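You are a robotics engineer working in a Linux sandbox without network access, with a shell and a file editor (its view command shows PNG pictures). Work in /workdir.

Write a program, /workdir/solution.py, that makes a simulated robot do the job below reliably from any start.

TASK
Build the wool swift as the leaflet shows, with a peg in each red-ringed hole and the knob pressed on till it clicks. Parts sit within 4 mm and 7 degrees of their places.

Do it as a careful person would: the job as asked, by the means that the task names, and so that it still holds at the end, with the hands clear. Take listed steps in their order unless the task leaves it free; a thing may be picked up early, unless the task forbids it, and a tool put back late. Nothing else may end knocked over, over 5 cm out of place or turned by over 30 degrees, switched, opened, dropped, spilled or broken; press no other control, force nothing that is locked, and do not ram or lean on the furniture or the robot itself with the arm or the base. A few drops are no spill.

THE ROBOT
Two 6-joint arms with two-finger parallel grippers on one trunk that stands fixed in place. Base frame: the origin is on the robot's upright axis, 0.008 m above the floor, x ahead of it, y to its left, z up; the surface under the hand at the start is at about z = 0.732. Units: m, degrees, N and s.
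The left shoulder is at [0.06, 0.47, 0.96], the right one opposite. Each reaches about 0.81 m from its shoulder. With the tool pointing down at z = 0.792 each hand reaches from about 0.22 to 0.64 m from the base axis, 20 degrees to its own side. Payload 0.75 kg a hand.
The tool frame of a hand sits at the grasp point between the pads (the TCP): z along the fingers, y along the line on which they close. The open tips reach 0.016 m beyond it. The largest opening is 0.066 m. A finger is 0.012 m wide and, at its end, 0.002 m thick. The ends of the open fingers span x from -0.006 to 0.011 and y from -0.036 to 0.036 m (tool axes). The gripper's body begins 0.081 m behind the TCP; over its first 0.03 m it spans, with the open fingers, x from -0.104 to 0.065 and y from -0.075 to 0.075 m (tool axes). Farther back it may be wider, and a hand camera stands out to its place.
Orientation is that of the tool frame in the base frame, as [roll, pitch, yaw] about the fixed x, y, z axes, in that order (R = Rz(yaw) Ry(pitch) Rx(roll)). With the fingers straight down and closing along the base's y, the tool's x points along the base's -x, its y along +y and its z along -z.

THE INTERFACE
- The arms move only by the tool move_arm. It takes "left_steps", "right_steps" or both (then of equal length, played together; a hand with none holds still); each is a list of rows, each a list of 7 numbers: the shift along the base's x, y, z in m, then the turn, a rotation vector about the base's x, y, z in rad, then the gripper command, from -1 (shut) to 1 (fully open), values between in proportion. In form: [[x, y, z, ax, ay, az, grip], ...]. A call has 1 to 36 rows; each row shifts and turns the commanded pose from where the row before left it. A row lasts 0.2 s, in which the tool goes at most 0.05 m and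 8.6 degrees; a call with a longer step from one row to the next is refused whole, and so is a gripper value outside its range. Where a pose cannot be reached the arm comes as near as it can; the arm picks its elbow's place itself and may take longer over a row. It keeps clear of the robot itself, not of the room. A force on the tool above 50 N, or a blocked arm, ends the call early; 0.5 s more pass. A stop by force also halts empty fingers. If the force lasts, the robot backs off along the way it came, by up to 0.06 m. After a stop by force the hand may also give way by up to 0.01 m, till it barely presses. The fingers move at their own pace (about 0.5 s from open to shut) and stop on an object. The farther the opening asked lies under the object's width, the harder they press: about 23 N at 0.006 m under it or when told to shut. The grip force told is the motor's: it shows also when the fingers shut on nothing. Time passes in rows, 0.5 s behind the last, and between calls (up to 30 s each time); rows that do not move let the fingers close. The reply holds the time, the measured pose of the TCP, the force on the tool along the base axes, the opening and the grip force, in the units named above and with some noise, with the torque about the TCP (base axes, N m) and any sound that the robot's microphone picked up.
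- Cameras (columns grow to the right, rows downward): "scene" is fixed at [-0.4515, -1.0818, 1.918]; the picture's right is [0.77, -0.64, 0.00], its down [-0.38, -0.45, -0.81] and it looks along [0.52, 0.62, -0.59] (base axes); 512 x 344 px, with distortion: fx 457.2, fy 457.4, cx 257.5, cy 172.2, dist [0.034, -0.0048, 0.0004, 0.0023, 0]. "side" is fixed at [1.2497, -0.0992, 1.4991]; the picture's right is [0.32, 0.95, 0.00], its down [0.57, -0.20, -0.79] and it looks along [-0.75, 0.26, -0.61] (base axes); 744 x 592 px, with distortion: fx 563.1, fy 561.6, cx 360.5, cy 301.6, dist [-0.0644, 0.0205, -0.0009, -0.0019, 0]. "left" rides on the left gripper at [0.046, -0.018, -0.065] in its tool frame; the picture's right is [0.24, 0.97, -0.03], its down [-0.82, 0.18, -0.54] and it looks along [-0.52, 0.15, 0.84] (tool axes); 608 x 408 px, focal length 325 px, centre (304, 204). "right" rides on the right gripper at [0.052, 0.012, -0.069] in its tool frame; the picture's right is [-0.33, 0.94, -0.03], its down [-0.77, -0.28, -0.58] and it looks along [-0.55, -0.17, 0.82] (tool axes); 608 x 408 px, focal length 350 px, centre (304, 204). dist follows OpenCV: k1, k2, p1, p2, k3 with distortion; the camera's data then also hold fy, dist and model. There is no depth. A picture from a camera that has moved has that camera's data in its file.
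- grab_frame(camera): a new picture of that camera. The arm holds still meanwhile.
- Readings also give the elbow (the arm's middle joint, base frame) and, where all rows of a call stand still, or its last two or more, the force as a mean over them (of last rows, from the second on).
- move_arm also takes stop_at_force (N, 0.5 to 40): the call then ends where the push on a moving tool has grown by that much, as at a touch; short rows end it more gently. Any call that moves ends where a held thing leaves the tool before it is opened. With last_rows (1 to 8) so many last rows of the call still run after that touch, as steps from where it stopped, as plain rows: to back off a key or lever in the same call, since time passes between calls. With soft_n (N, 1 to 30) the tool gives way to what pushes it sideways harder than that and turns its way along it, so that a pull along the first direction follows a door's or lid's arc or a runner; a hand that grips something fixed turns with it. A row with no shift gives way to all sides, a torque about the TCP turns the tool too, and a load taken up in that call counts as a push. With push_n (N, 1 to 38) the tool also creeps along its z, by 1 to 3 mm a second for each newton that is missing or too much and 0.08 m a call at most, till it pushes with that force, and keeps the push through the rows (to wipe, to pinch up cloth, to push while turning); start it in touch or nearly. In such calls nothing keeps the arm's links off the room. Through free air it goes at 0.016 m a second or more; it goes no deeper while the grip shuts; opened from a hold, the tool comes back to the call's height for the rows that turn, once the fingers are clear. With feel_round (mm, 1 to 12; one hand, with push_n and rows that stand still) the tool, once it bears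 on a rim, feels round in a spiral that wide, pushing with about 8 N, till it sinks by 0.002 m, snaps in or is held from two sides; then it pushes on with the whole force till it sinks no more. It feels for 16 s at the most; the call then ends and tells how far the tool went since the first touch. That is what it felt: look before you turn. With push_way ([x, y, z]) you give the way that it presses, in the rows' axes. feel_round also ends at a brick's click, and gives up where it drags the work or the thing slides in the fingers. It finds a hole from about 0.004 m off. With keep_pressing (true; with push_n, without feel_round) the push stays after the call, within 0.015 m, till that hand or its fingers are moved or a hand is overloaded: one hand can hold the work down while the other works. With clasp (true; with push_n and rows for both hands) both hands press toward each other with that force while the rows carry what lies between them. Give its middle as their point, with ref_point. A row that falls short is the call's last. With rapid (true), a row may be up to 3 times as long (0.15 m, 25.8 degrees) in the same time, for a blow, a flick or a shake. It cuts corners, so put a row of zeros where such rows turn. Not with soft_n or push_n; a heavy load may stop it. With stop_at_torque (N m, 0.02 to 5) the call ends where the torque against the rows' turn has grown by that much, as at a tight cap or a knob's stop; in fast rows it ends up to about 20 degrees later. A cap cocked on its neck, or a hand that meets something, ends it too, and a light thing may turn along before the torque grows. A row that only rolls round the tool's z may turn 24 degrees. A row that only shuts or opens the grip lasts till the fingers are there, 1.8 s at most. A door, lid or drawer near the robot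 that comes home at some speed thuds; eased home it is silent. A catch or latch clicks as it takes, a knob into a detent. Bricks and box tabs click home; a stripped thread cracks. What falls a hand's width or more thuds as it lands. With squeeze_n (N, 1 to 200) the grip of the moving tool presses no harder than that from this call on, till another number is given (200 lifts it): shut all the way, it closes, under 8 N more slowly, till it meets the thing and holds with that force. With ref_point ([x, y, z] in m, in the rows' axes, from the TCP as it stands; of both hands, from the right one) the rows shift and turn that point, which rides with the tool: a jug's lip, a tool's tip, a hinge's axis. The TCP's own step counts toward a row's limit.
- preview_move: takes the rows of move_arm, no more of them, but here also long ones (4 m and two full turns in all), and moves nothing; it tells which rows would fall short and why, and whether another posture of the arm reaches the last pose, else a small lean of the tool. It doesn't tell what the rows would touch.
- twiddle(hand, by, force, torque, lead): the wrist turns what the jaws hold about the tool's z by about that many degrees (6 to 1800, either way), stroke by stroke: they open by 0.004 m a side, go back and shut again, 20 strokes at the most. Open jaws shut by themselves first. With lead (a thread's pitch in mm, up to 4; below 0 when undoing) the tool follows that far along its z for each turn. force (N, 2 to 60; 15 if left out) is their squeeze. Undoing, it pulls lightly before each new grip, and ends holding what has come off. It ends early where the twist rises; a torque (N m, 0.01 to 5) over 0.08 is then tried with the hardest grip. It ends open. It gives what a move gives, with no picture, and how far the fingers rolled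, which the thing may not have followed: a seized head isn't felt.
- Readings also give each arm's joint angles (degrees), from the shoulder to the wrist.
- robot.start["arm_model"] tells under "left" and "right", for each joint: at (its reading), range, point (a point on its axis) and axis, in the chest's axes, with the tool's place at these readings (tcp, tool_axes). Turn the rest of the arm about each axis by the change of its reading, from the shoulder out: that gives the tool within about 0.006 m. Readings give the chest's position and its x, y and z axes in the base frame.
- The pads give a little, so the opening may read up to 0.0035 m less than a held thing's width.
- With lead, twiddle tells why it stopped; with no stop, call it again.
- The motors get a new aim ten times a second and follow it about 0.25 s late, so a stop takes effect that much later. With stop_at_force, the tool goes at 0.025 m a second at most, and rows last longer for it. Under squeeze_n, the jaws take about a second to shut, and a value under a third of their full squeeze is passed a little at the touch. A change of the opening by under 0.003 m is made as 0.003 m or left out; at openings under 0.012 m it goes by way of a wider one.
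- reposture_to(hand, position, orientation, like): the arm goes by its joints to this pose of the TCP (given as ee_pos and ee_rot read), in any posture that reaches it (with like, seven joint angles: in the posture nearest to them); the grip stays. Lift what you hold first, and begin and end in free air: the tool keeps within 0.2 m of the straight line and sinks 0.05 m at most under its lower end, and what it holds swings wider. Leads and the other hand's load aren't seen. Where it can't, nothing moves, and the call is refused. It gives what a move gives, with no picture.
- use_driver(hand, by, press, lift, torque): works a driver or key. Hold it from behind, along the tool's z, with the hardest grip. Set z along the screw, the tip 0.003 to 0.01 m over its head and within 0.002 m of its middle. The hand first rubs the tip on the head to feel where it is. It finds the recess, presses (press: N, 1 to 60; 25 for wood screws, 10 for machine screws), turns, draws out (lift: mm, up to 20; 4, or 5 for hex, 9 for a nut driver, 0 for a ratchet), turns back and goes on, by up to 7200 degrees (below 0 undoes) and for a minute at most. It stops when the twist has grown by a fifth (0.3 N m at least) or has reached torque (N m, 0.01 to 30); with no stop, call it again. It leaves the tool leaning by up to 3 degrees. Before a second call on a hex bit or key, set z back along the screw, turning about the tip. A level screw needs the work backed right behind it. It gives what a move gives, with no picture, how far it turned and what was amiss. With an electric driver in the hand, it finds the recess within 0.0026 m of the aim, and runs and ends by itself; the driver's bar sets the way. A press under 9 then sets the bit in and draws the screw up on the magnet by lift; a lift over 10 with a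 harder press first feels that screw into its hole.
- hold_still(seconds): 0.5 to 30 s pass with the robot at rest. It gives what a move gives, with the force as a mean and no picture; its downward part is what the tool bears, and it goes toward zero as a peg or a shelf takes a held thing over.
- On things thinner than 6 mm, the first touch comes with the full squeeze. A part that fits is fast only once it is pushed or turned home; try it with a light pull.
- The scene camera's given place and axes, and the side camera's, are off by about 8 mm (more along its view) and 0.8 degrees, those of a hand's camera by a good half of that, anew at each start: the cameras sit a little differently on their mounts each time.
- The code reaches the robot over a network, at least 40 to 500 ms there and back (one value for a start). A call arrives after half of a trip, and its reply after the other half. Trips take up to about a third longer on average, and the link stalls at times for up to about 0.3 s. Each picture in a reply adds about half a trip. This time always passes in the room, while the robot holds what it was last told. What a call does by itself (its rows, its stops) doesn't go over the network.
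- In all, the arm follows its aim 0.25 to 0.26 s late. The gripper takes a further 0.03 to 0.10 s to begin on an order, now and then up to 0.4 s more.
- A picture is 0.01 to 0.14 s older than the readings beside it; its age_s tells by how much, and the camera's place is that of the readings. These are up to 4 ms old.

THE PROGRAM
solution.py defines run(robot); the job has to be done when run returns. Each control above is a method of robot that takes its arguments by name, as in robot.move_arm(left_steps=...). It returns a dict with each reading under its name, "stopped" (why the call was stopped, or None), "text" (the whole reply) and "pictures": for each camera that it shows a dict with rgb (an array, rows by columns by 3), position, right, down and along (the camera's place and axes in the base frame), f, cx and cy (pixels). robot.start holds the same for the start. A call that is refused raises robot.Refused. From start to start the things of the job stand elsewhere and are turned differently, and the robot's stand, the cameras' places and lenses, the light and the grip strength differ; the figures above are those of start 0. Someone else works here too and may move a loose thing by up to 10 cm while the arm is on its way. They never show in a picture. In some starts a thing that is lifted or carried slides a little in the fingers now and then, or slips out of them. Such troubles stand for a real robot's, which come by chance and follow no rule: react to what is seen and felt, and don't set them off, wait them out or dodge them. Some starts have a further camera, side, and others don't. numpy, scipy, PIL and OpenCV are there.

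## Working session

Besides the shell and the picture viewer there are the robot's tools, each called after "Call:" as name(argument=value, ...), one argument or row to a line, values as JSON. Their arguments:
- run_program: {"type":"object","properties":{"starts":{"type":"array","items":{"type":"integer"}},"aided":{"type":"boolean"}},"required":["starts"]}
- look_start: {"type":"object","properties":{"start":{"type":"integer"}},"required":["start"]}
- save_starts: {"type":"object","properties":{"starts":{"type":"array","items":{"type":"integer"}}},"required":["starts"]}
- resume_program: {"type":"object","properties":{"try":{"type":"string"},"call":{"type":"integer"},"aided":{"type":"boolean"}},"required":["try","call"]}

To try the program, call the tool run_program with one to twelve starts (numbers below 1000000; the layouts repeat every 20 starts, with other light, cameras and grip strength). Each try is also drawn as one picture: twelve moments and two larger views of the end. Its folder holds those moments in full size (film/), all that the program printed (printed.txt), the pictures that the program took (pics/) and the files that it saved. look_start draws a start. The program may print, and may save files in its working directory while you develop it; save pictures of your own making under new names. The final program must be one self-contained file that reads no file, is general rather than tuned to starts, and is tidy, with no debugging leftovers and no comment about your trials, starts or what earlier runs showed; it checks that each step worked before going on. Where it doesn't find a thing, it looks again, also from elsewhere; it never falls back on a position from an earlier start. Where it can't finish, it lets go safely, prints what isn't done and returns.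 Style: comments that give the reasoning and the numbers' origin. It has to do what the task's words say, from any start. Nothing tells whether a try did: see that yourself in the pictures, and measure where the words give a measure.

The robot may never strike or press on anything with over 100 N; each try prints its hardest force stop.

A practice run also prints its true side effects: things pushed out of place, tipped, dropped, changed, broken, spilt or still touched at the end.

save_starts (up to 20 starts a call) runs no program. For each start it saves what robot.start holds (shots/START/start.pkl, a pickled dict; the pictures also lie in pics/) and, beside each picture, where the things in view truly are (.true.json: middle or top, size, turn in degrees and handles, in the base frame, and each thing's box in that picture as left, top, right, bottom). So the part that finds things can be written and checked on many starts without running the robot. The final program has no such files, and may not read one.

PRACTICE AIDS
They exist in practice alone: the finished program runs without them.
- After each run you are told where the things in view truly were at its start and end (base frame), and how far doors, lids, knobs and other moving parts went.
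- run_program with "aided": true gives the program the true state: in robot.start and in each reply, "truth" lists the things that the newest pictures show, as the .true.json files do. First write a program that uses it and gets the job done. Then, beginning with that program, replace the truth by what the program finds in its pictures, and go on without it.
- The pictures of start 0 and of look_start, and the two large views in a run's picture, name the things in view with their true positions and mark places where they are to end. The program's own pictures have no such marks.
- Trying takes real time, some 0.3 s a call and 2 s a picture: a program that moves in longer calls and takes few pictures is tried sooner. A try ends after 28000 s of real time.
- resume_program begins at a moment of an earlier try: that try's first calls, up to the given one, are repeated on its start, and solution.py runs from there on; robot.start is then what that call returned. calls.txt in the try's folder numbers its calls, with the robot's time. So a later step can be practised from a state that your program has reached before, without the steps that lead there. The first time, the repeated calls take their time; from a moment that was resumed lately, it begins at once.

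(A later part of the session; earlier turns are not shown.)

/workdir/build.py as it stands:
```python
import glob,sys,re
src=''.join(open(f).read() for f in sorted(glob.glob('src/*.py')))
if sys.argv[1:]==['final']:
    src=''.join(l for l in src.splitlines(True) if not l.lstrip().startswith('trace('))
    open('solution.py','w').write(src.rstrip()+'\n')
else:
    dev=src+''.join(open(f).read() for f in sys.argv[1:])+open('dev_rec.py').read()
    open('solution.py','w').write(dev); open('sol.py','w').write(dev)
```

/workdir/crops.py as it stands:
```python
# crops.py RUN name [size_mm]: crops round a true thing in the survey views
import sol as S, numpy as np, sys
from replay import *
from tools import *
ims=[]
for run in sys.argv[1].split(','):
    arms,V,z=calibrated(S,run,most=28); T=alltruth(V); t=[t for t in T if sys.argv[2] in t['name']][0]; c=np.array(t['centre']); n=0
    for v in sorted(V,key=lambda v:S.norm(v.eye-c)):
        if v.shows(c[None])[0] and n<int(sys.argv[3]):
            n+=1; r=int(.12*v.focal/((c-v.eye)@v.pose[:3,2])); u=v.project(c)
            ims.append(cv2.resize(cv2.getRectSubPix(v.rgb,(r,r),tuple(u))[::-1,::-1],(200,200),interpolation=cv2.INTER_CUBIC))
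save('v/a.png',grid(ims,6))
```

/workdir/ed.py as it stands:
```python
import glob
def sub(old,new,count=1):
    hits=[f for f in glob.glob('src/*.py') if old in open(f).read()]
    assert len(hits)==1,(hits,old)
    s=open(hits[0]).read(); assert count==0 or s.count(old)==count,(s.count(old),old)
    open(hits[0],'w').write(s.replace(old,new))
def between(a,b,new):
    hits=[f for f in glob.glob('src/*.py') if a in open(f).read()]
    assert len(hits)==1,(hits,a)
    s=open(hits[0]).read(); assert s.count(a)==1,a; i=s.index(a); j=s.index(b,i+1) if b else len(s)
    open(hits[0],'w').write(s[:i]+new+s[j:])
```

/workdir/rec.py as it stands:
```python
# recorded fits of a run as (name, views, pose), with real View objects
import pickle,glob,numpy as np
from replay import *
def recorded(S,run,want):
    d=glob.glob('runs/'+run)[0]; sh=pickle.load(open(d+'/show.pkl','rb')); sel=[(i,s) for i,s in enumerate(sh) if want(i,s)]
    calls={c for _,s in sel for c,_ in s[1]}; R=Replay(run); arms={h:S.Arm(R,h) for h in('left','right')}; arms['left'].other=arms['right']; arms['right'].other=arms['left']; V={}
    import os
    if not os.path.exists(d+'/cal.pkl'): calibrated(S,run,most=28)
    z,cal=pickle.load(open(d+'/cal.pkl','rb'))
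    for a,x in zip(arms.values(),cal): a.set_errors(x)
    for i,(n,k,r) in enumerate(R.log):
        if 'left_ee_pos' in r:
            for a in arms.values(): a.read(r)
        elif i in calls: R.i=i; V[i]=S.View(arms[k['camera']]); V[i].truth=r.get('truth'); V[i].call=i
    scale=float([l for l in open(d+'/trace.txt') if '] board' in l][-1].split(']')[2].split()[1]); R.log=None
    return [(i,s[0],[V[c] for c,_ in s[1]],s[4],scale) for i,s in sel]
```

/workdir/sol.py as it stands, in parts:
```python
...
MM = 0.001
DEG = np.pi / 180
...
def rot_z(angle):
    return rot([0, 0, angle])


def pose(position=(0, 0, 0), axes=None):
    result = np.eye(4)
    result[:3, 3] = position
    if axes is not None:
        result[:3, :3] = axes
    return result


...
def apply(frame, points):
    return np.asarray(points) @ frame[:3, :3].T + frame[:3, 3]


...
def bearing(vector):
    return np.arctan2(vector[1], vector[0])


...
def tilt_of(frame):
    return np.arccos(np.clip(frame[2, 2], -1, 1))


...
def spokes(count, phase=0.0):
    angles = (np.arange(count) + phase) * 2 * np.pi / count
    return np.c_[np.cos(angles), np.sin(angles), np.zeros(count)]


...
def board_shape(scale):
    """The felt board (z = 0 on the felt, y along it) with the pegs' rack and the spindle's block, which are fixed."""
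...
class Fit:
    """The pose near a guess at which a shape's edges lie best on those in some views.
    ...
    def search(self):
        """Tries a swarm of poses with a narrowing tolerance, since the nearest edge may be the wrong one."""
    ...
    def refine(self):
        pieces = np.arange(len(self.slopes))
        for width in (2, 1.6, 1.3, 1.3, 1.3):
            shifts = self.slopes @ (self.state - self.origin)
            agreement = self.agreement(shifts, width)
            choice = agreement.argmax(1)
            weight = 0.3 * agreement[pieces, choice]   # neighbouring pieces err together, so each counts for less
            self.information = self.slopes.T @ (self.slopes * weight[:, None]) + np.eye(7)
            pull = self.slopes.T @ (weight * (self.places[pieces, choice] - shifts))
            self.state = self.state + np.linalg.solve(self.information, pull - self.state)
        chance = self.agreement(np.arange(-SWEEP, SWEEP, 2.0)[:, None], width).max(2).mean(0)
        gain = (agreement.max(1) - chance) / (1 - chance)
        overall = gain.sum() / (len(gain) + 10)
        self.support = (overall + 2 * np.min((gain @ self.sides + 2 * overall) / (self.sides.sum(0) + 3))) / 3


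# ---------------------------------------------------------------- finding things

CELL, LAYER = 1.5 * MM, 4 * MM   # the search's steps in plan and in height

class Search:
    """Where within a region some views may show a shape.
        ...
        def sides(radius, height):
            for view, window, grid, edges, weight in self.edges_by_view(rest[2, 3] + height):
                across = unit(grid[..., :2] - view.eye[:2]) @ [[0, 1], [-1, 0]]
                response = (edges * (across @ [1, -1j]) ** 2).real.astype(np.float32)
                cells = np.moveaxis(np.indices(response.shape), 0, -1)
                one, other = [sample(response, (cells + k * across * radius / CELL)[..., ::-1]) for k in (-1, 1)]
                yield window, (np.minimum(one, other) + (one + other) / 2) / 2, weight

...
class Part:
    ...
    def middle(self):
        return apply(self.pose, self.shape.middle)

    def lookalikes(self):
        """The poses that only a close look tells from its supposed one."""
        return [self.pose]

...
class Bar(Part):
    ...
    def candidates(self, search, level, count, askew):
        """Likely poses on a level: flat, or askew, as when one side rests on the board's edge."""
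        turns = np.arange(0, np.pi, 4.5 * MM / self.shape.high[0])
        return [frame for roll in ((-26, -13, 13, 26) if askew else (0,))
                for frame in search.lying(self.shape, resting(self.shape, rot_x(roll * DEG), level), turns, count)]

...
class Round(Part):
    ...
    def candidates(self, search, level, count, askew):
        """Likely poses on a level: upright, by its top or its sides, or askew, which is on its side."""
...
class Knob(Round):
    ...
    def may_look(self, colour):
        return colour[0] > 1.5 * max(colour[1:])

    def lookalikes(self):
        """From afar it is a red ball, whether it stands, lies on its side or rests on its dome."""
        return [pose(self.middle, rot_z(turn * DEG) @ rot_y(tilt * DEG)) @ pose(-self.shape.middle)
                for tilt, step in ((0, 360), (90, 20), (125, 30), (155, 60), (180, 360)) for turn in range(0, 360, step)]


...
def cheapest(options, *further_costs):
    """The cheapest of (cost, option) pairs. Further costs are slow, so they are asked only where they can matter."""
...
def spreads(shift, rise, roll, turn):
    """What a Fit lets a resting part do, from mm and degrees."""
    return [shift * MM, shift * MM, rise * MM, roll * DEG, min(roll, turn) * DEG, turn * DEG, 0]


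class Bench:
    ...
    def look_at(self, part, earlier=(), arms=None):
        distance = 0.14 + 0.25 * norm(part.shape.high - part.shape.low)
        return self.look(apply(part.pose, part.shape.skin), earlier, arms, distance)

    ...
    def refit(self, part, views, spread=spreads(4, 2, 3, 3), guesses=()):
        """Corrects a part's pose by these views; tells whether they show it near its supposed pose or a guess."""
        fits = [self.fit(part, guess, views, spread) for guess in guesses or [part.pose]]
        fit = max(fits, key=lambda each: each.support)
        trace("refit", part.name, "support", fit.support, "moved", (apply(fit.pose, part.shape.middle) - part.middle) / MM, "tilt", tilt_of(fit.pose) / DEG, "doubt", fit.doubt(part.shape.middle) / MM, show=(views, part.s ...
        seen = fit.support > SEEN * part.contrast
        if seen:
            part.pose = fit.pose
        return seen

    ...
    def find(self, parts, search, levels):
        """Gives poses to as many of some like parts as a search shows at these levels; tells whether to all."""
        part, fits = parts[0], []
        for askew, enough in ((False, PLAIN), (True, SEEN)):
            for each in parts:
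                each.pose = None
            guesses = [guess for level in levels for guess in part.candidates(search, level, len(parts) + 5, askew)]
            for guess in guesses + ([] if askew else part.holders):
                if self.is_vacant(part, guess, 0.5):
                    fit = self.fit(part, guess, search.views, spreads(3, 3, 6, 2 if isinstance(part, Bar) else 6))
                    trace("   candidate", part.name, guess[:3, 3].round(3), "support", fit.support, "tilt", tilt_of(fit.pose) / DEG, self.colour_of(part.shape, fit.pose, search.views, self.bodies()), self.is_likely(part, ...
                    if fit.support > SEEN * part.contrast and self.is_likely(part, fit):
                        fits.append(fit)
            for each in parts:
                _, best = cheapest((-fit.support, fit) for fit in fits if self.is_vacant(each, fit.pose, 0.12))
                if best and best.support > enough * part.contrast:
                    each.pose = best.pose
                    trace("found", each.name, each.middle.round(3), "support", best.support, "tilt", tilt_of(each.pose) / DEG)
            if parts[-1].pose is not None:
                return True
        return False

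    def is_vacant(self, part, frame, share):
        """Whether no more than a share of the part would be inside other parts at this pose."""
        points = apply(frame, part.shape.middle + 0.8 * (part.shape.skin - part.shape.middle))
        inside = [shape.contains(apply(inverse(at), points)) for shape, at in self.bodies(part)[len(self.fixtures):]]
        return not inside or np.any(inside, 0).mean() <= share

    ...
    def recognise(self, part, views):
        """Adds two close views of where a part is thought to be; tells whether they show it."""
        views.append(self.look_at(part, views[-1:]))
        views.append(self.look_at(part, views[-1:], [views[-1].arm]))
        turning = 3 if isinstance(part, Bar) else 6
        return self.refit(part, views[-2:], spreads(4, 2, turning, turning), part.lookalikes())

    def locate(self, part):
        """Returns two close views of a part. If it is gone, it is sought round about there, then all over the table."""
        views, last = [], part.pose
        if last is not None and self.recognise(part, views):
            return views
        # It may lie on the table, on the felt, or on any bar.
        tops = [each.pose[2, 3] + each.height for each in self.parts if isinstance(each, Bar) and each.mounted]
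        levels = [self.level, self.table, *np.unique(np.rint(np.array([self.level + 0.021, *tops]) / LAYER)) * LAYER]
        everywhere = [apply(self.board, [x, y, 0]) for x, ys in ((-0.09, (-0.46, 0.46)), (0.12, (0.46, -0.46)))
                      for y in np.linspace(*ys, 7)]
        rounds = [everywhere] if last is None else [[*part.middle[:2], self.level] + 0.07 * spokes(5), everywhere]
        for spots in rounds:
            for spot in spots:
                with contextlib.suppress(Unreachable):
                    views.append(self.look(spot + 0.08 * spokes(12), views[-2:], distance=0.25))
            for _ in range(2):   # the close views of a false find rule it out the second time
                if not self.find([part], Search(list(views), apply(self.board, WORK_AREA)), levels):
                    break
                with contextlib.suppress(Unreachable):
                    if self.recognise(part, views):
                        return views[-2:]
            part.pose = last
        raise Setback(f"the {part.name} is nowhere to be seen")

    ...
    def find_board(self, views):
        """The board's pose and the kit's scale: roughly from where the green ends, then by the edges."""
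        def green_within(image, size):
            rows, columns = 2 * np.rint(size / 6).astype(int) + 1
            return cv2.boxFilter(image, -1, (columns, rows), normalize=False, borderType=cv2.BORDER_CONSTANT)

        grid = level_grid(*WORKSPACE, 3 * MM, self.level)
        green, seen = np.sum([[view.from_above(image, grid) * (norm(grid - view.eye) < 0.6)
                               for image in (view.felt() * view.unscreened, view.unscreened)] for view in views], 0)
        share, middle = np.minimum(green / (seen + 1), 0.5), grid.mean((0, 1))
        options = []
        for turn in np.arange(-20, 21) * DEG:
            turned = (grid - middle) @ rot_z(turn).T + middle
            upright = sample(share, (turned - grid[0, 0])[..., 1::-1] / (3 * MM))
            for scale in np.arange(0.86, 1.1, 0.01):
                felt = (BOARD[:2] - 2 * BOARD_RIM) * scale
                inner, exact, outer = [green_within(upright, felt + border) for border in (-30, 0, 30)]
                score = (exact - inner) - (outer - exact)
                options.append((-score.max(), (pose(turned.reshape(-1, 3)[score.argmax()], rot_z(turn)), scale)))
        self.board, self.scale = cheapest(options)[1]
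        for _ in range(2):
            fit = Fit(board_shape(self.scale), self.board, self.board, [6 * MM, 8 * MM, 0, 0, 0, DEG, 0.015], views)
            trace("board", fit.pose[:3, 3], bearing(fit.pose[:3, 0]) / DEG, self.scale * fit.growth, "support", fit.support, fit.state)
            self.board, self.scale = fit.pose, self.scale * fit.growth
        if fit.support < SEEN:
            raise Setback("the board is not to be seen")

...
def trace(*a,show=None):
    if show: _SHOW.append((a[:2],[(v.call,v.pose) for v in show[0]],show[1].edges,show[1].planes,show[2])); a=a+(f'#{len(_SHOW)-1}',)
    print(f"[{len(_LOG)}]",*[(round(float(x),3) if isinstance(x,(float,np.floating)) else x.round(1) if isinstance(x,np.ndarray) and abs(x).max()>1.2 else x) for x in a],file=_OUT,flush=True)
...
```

View /workdir/v/a.png

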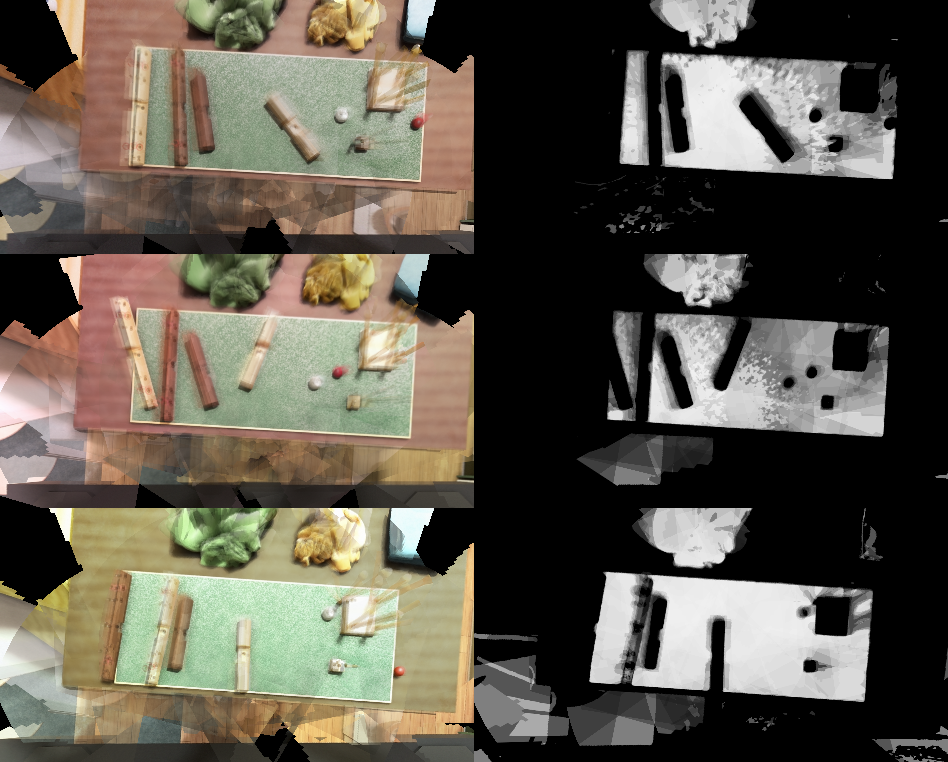

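```bash
cd /workdir && export OMP_NUM_THREADS=1; python - <<'E'
from ed import *
between('''        for _ in range(2):
            fit = Fit(board_shape''','''            trace("board"''','''        for shifts in (np.arange(-4, 5) * 0.015, [0]):   # an arm of the swift may cover one end of the felt
            shape, guesses = board_shape(self.scale), [self.board @ pose([0, shift, 0]) for shift in shifts]
            fit = best_of(Fit(shape, guess, guess, [6 * MM, 8 * MM, 0, 0, 0, DEG, 0.015], views) for guess in guesses)
''')
sub('''        fits = [self.fit(part, guess, views, spread) for guess in guesses or [part.pose]]
        fit = max(fits, key=lambda each: each.support)
''','''        fit = best_of(self.fit(part, guess, views, spread) for guess in guesses or [part.pose])
''')
sub('''(self.sides.sum(0) + 3))) / 3
''','''(self.sides.sum(0) + 3))) / 3


def best_of(fits):
    return max(fits, key=lambda fit: fit.support, default=None)
''')
sub('''                _, best = cheapest((-fit.support, fit) for fit in fits if self.is_vacant(each, fit.pose, 0.12))
''','''                best = best_of(fit for fit in fits if self.is_vacant(each, fit.pose, 0.12))
''')
sub('''        return colour[0] > 1.5 * max(colour[1:])
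''','''        """Red, or pink where it shines."""
        red, green, blue = colour
        return red > 1.12 * green and abs(green - blue) < 0.5 * (red - green)
''')
E
python build.py; (python f5.py 013_start48 013_start50 005_start{23,25,29} > v/s1.txt 2>&1 &); cat > k1.py <<'E'
import sol as S, numpy as np
from sol import *
from rec import recorded
for run in ('013_start58','013_start56','013_start46','013_start47','013_start49'):
    R=recorded(S,run,lambda i,s:s[0]==('refit','knob'))
    for i,name,V,T,scale in R[:1]:
        k=Knob('knob',scale); k.pose=T; out={}
        for g in k.lookalikes():
            h=g[:3,0] if tilt_of(g)<45*DEG else g[:3,2]
            f=Fit(k.shape,g,pose(apply(g,k.shape.middle),rot_z(bearing(h))),spreads(4,2,6,6),V[-2:])
            t=round(tilt_of(g)/DEG); out[t]=max(out.get(t,(0,0)),(round(float(f.support),2),round(tilt_of(f.pose)/DEG)))
        print(run,i,len(V),out)
E
python k1.py; sleep 100; cat v/s1.txt
```

```text
013_start58 69 2 {0: (0.43, 2), 90: (0.36, 91), 125: (0.28, 124), 155: (0.33, 169), 180: (0.66, 179)}
013_start46 65 2 {0: (0.46, 2), 90: (0.33, 84), 125: (0.31, 117), 155: (0.21, 158), 180: (0.23, 173)}
013_start47 58 2 {0: (0.72, 1), 90: (0.39, 73), 125: (0.23, 130), 155: (0.21, 156), 180: (0.26, 175)}
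013_start49 73 2 {0: (0.63, 1), 90: (0.27, 91), 125: (0.2, 121), 155: (0.21, 169), 180: (0.25, 176)}
013_start48 | MISSING spindle [([0.434, -0.296, 0.789], 0)] | scale -0.1% | t 55
```

```bash
cd /workdir && export OMP_NUM_THREADS=1; grep spindle v/f5_013_start48.txt | cut -c1-150; grep -e "found spindle" -e "refit spindle" runs/013_start48/trace.txt | head -5 | cut -c1-150; python crops.py 013_start48,013_start42 spindle 6; cat v/s1.txt
```

```text
[85] found spindle [ 0.43  -0.298  0.788] support 0.302 tilt 0.324
[155] refit spindle support 0.381 moved [-0.253  0.951 -0.181] tilt 1.133 doubt 0.286 #16
[157] refit spindle support 0.293 moved [0.012 0.099 0.026] tilt 1.086 doubt 0.578 #17
[157] refit spindle support 0.371 moved [-0.003 -0.185  0.031] tilt 0.815 doubt 0.255 #18
[163] refit spindle support 0.388 moved [-0.041 -0.073  0.079] tilt 0.713 doubt 0.689 #19
013_start48 | MISSING spindle [([0.434, -0.296, 0.789], 0)] | scale -0.1% | t 55
013_start50 | scale -0.0% | t 52
```

View /workdir/v/a.png

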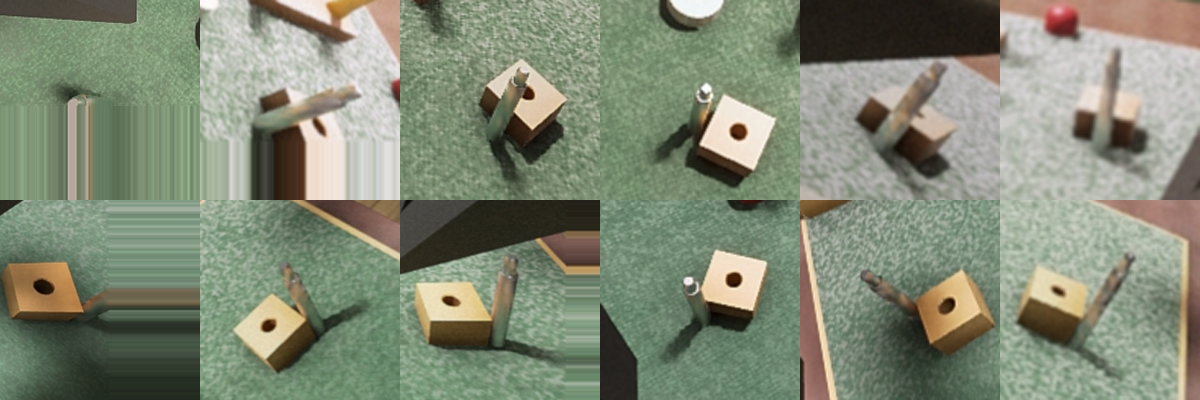

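```bash
cd /workdir && export OMP_NUM_THREADS=1; python - <<'E'
from ed import *
sub('''        part, fits = parts[0], []
''','''        part, fits, searches = parts[0], [], [search]
        if part.holders:   # a search of its own round them, where bolder edges elsewhere do not crowd it out
            searches.append(Search(search.views, np.concatenate([apply(at, 0.08 * spokes(8)) for at in part.holders])))
''')
sub('''            guesses = [guess for level in levels for guess in part.candidates(search, level, len(parts) + 5, askew)]
''','''            guesses = [guess for each, level in itertools.product(searches, levels)
                       for guess in part.candidates(each, level, len(parts) + 5, askew)]
''')
sub('''        rounds = [everywhere] if last is None else [[*part.middle[:2], self.level] + 0.07 * spokes(5), everywhere]
        for spots in rounds:
''','''        likely = part.holders[:1] if last is None else [last]
        for spots in [[*frame[:2, 3], self.level] + 0.07 * spokes(5) for frame in likely] + [everywhere]:
''')
E
python build.py; python f5.py 013_start48 013_start42; grep spindle v/f5_013_start48.txt | cut -c1-150; cat v/s1.txt
```

```text
013_start48 | weak spindle ['0.305'] | scale -0.1% | t 55
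013_start42 | weak spindle ['0.255'] | scale -0.1% | t 57
[0]    candidate spindle [ 0.429 -0.297  0.754] support 0.305 tilt 0.323 [140. 129. 114.] True
[0]    candidate spindle [ 0.429 -0.297  0.754] support 0.305 tilt 0.323 [140. 129. 114.] True
[0] found spindle [ 0.43  -0.298  0.788] support 0.305 tilt 0.323
013_start48 | MISSING spindle [([0.434, -0.296, 0.789], 0)] | scale -0.1% | t 55
013_start50 | scale -0.0% | t 52
005_start23 | weak spindle ['0.359'] | scale -0.2% | t 43
005_start25 | weak spindle ['0.348'] | weak light arm ['0.328'] | scale -0.1% | t 70
```

```bash
cd /workdir && export OMP_NUM_THREADS=1; python - <<'E'
from ed import *
sub('''        views.append(self.look_at(part, views[-1:]))
        views.append(self.look_at(part, views[-1:], [views[-1].arm]))
''','''        try:
            views.append(self.look_at(part, views[-1:]))
            views.append(self.look_at(part, views[-1:], [views[-1].arm]))
        except Unreachable:
            return False
''')
sub('''                with contextlib.suppress(Unreachable):
                    if self.recognise(part, views):
                        return views[-2:]
''','''                if self.recognise(part, views):
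                    return views[-2:]
''')
E
python build.py; python sim.py 6; cp sol.py sol016.py; df -h . | tail -1; (nohup python sim.py {0..19}:2 > v/s1.txt 2>&1 &); (nohup python sim.py {0..19}:1 > v/s2.txt 2>&1 &)
```

```text
6 [ 0.39 -0.02] 0.9r 1.8l 0.4r 2.1r 0.6l 1.2l 0.8r 0.5r 0.2r 0.2r 0.2r 254 1884 110 t21 {'the right arm has no free way': 1} []
/dev/vda        252G  5.3G   76G   7% /
```

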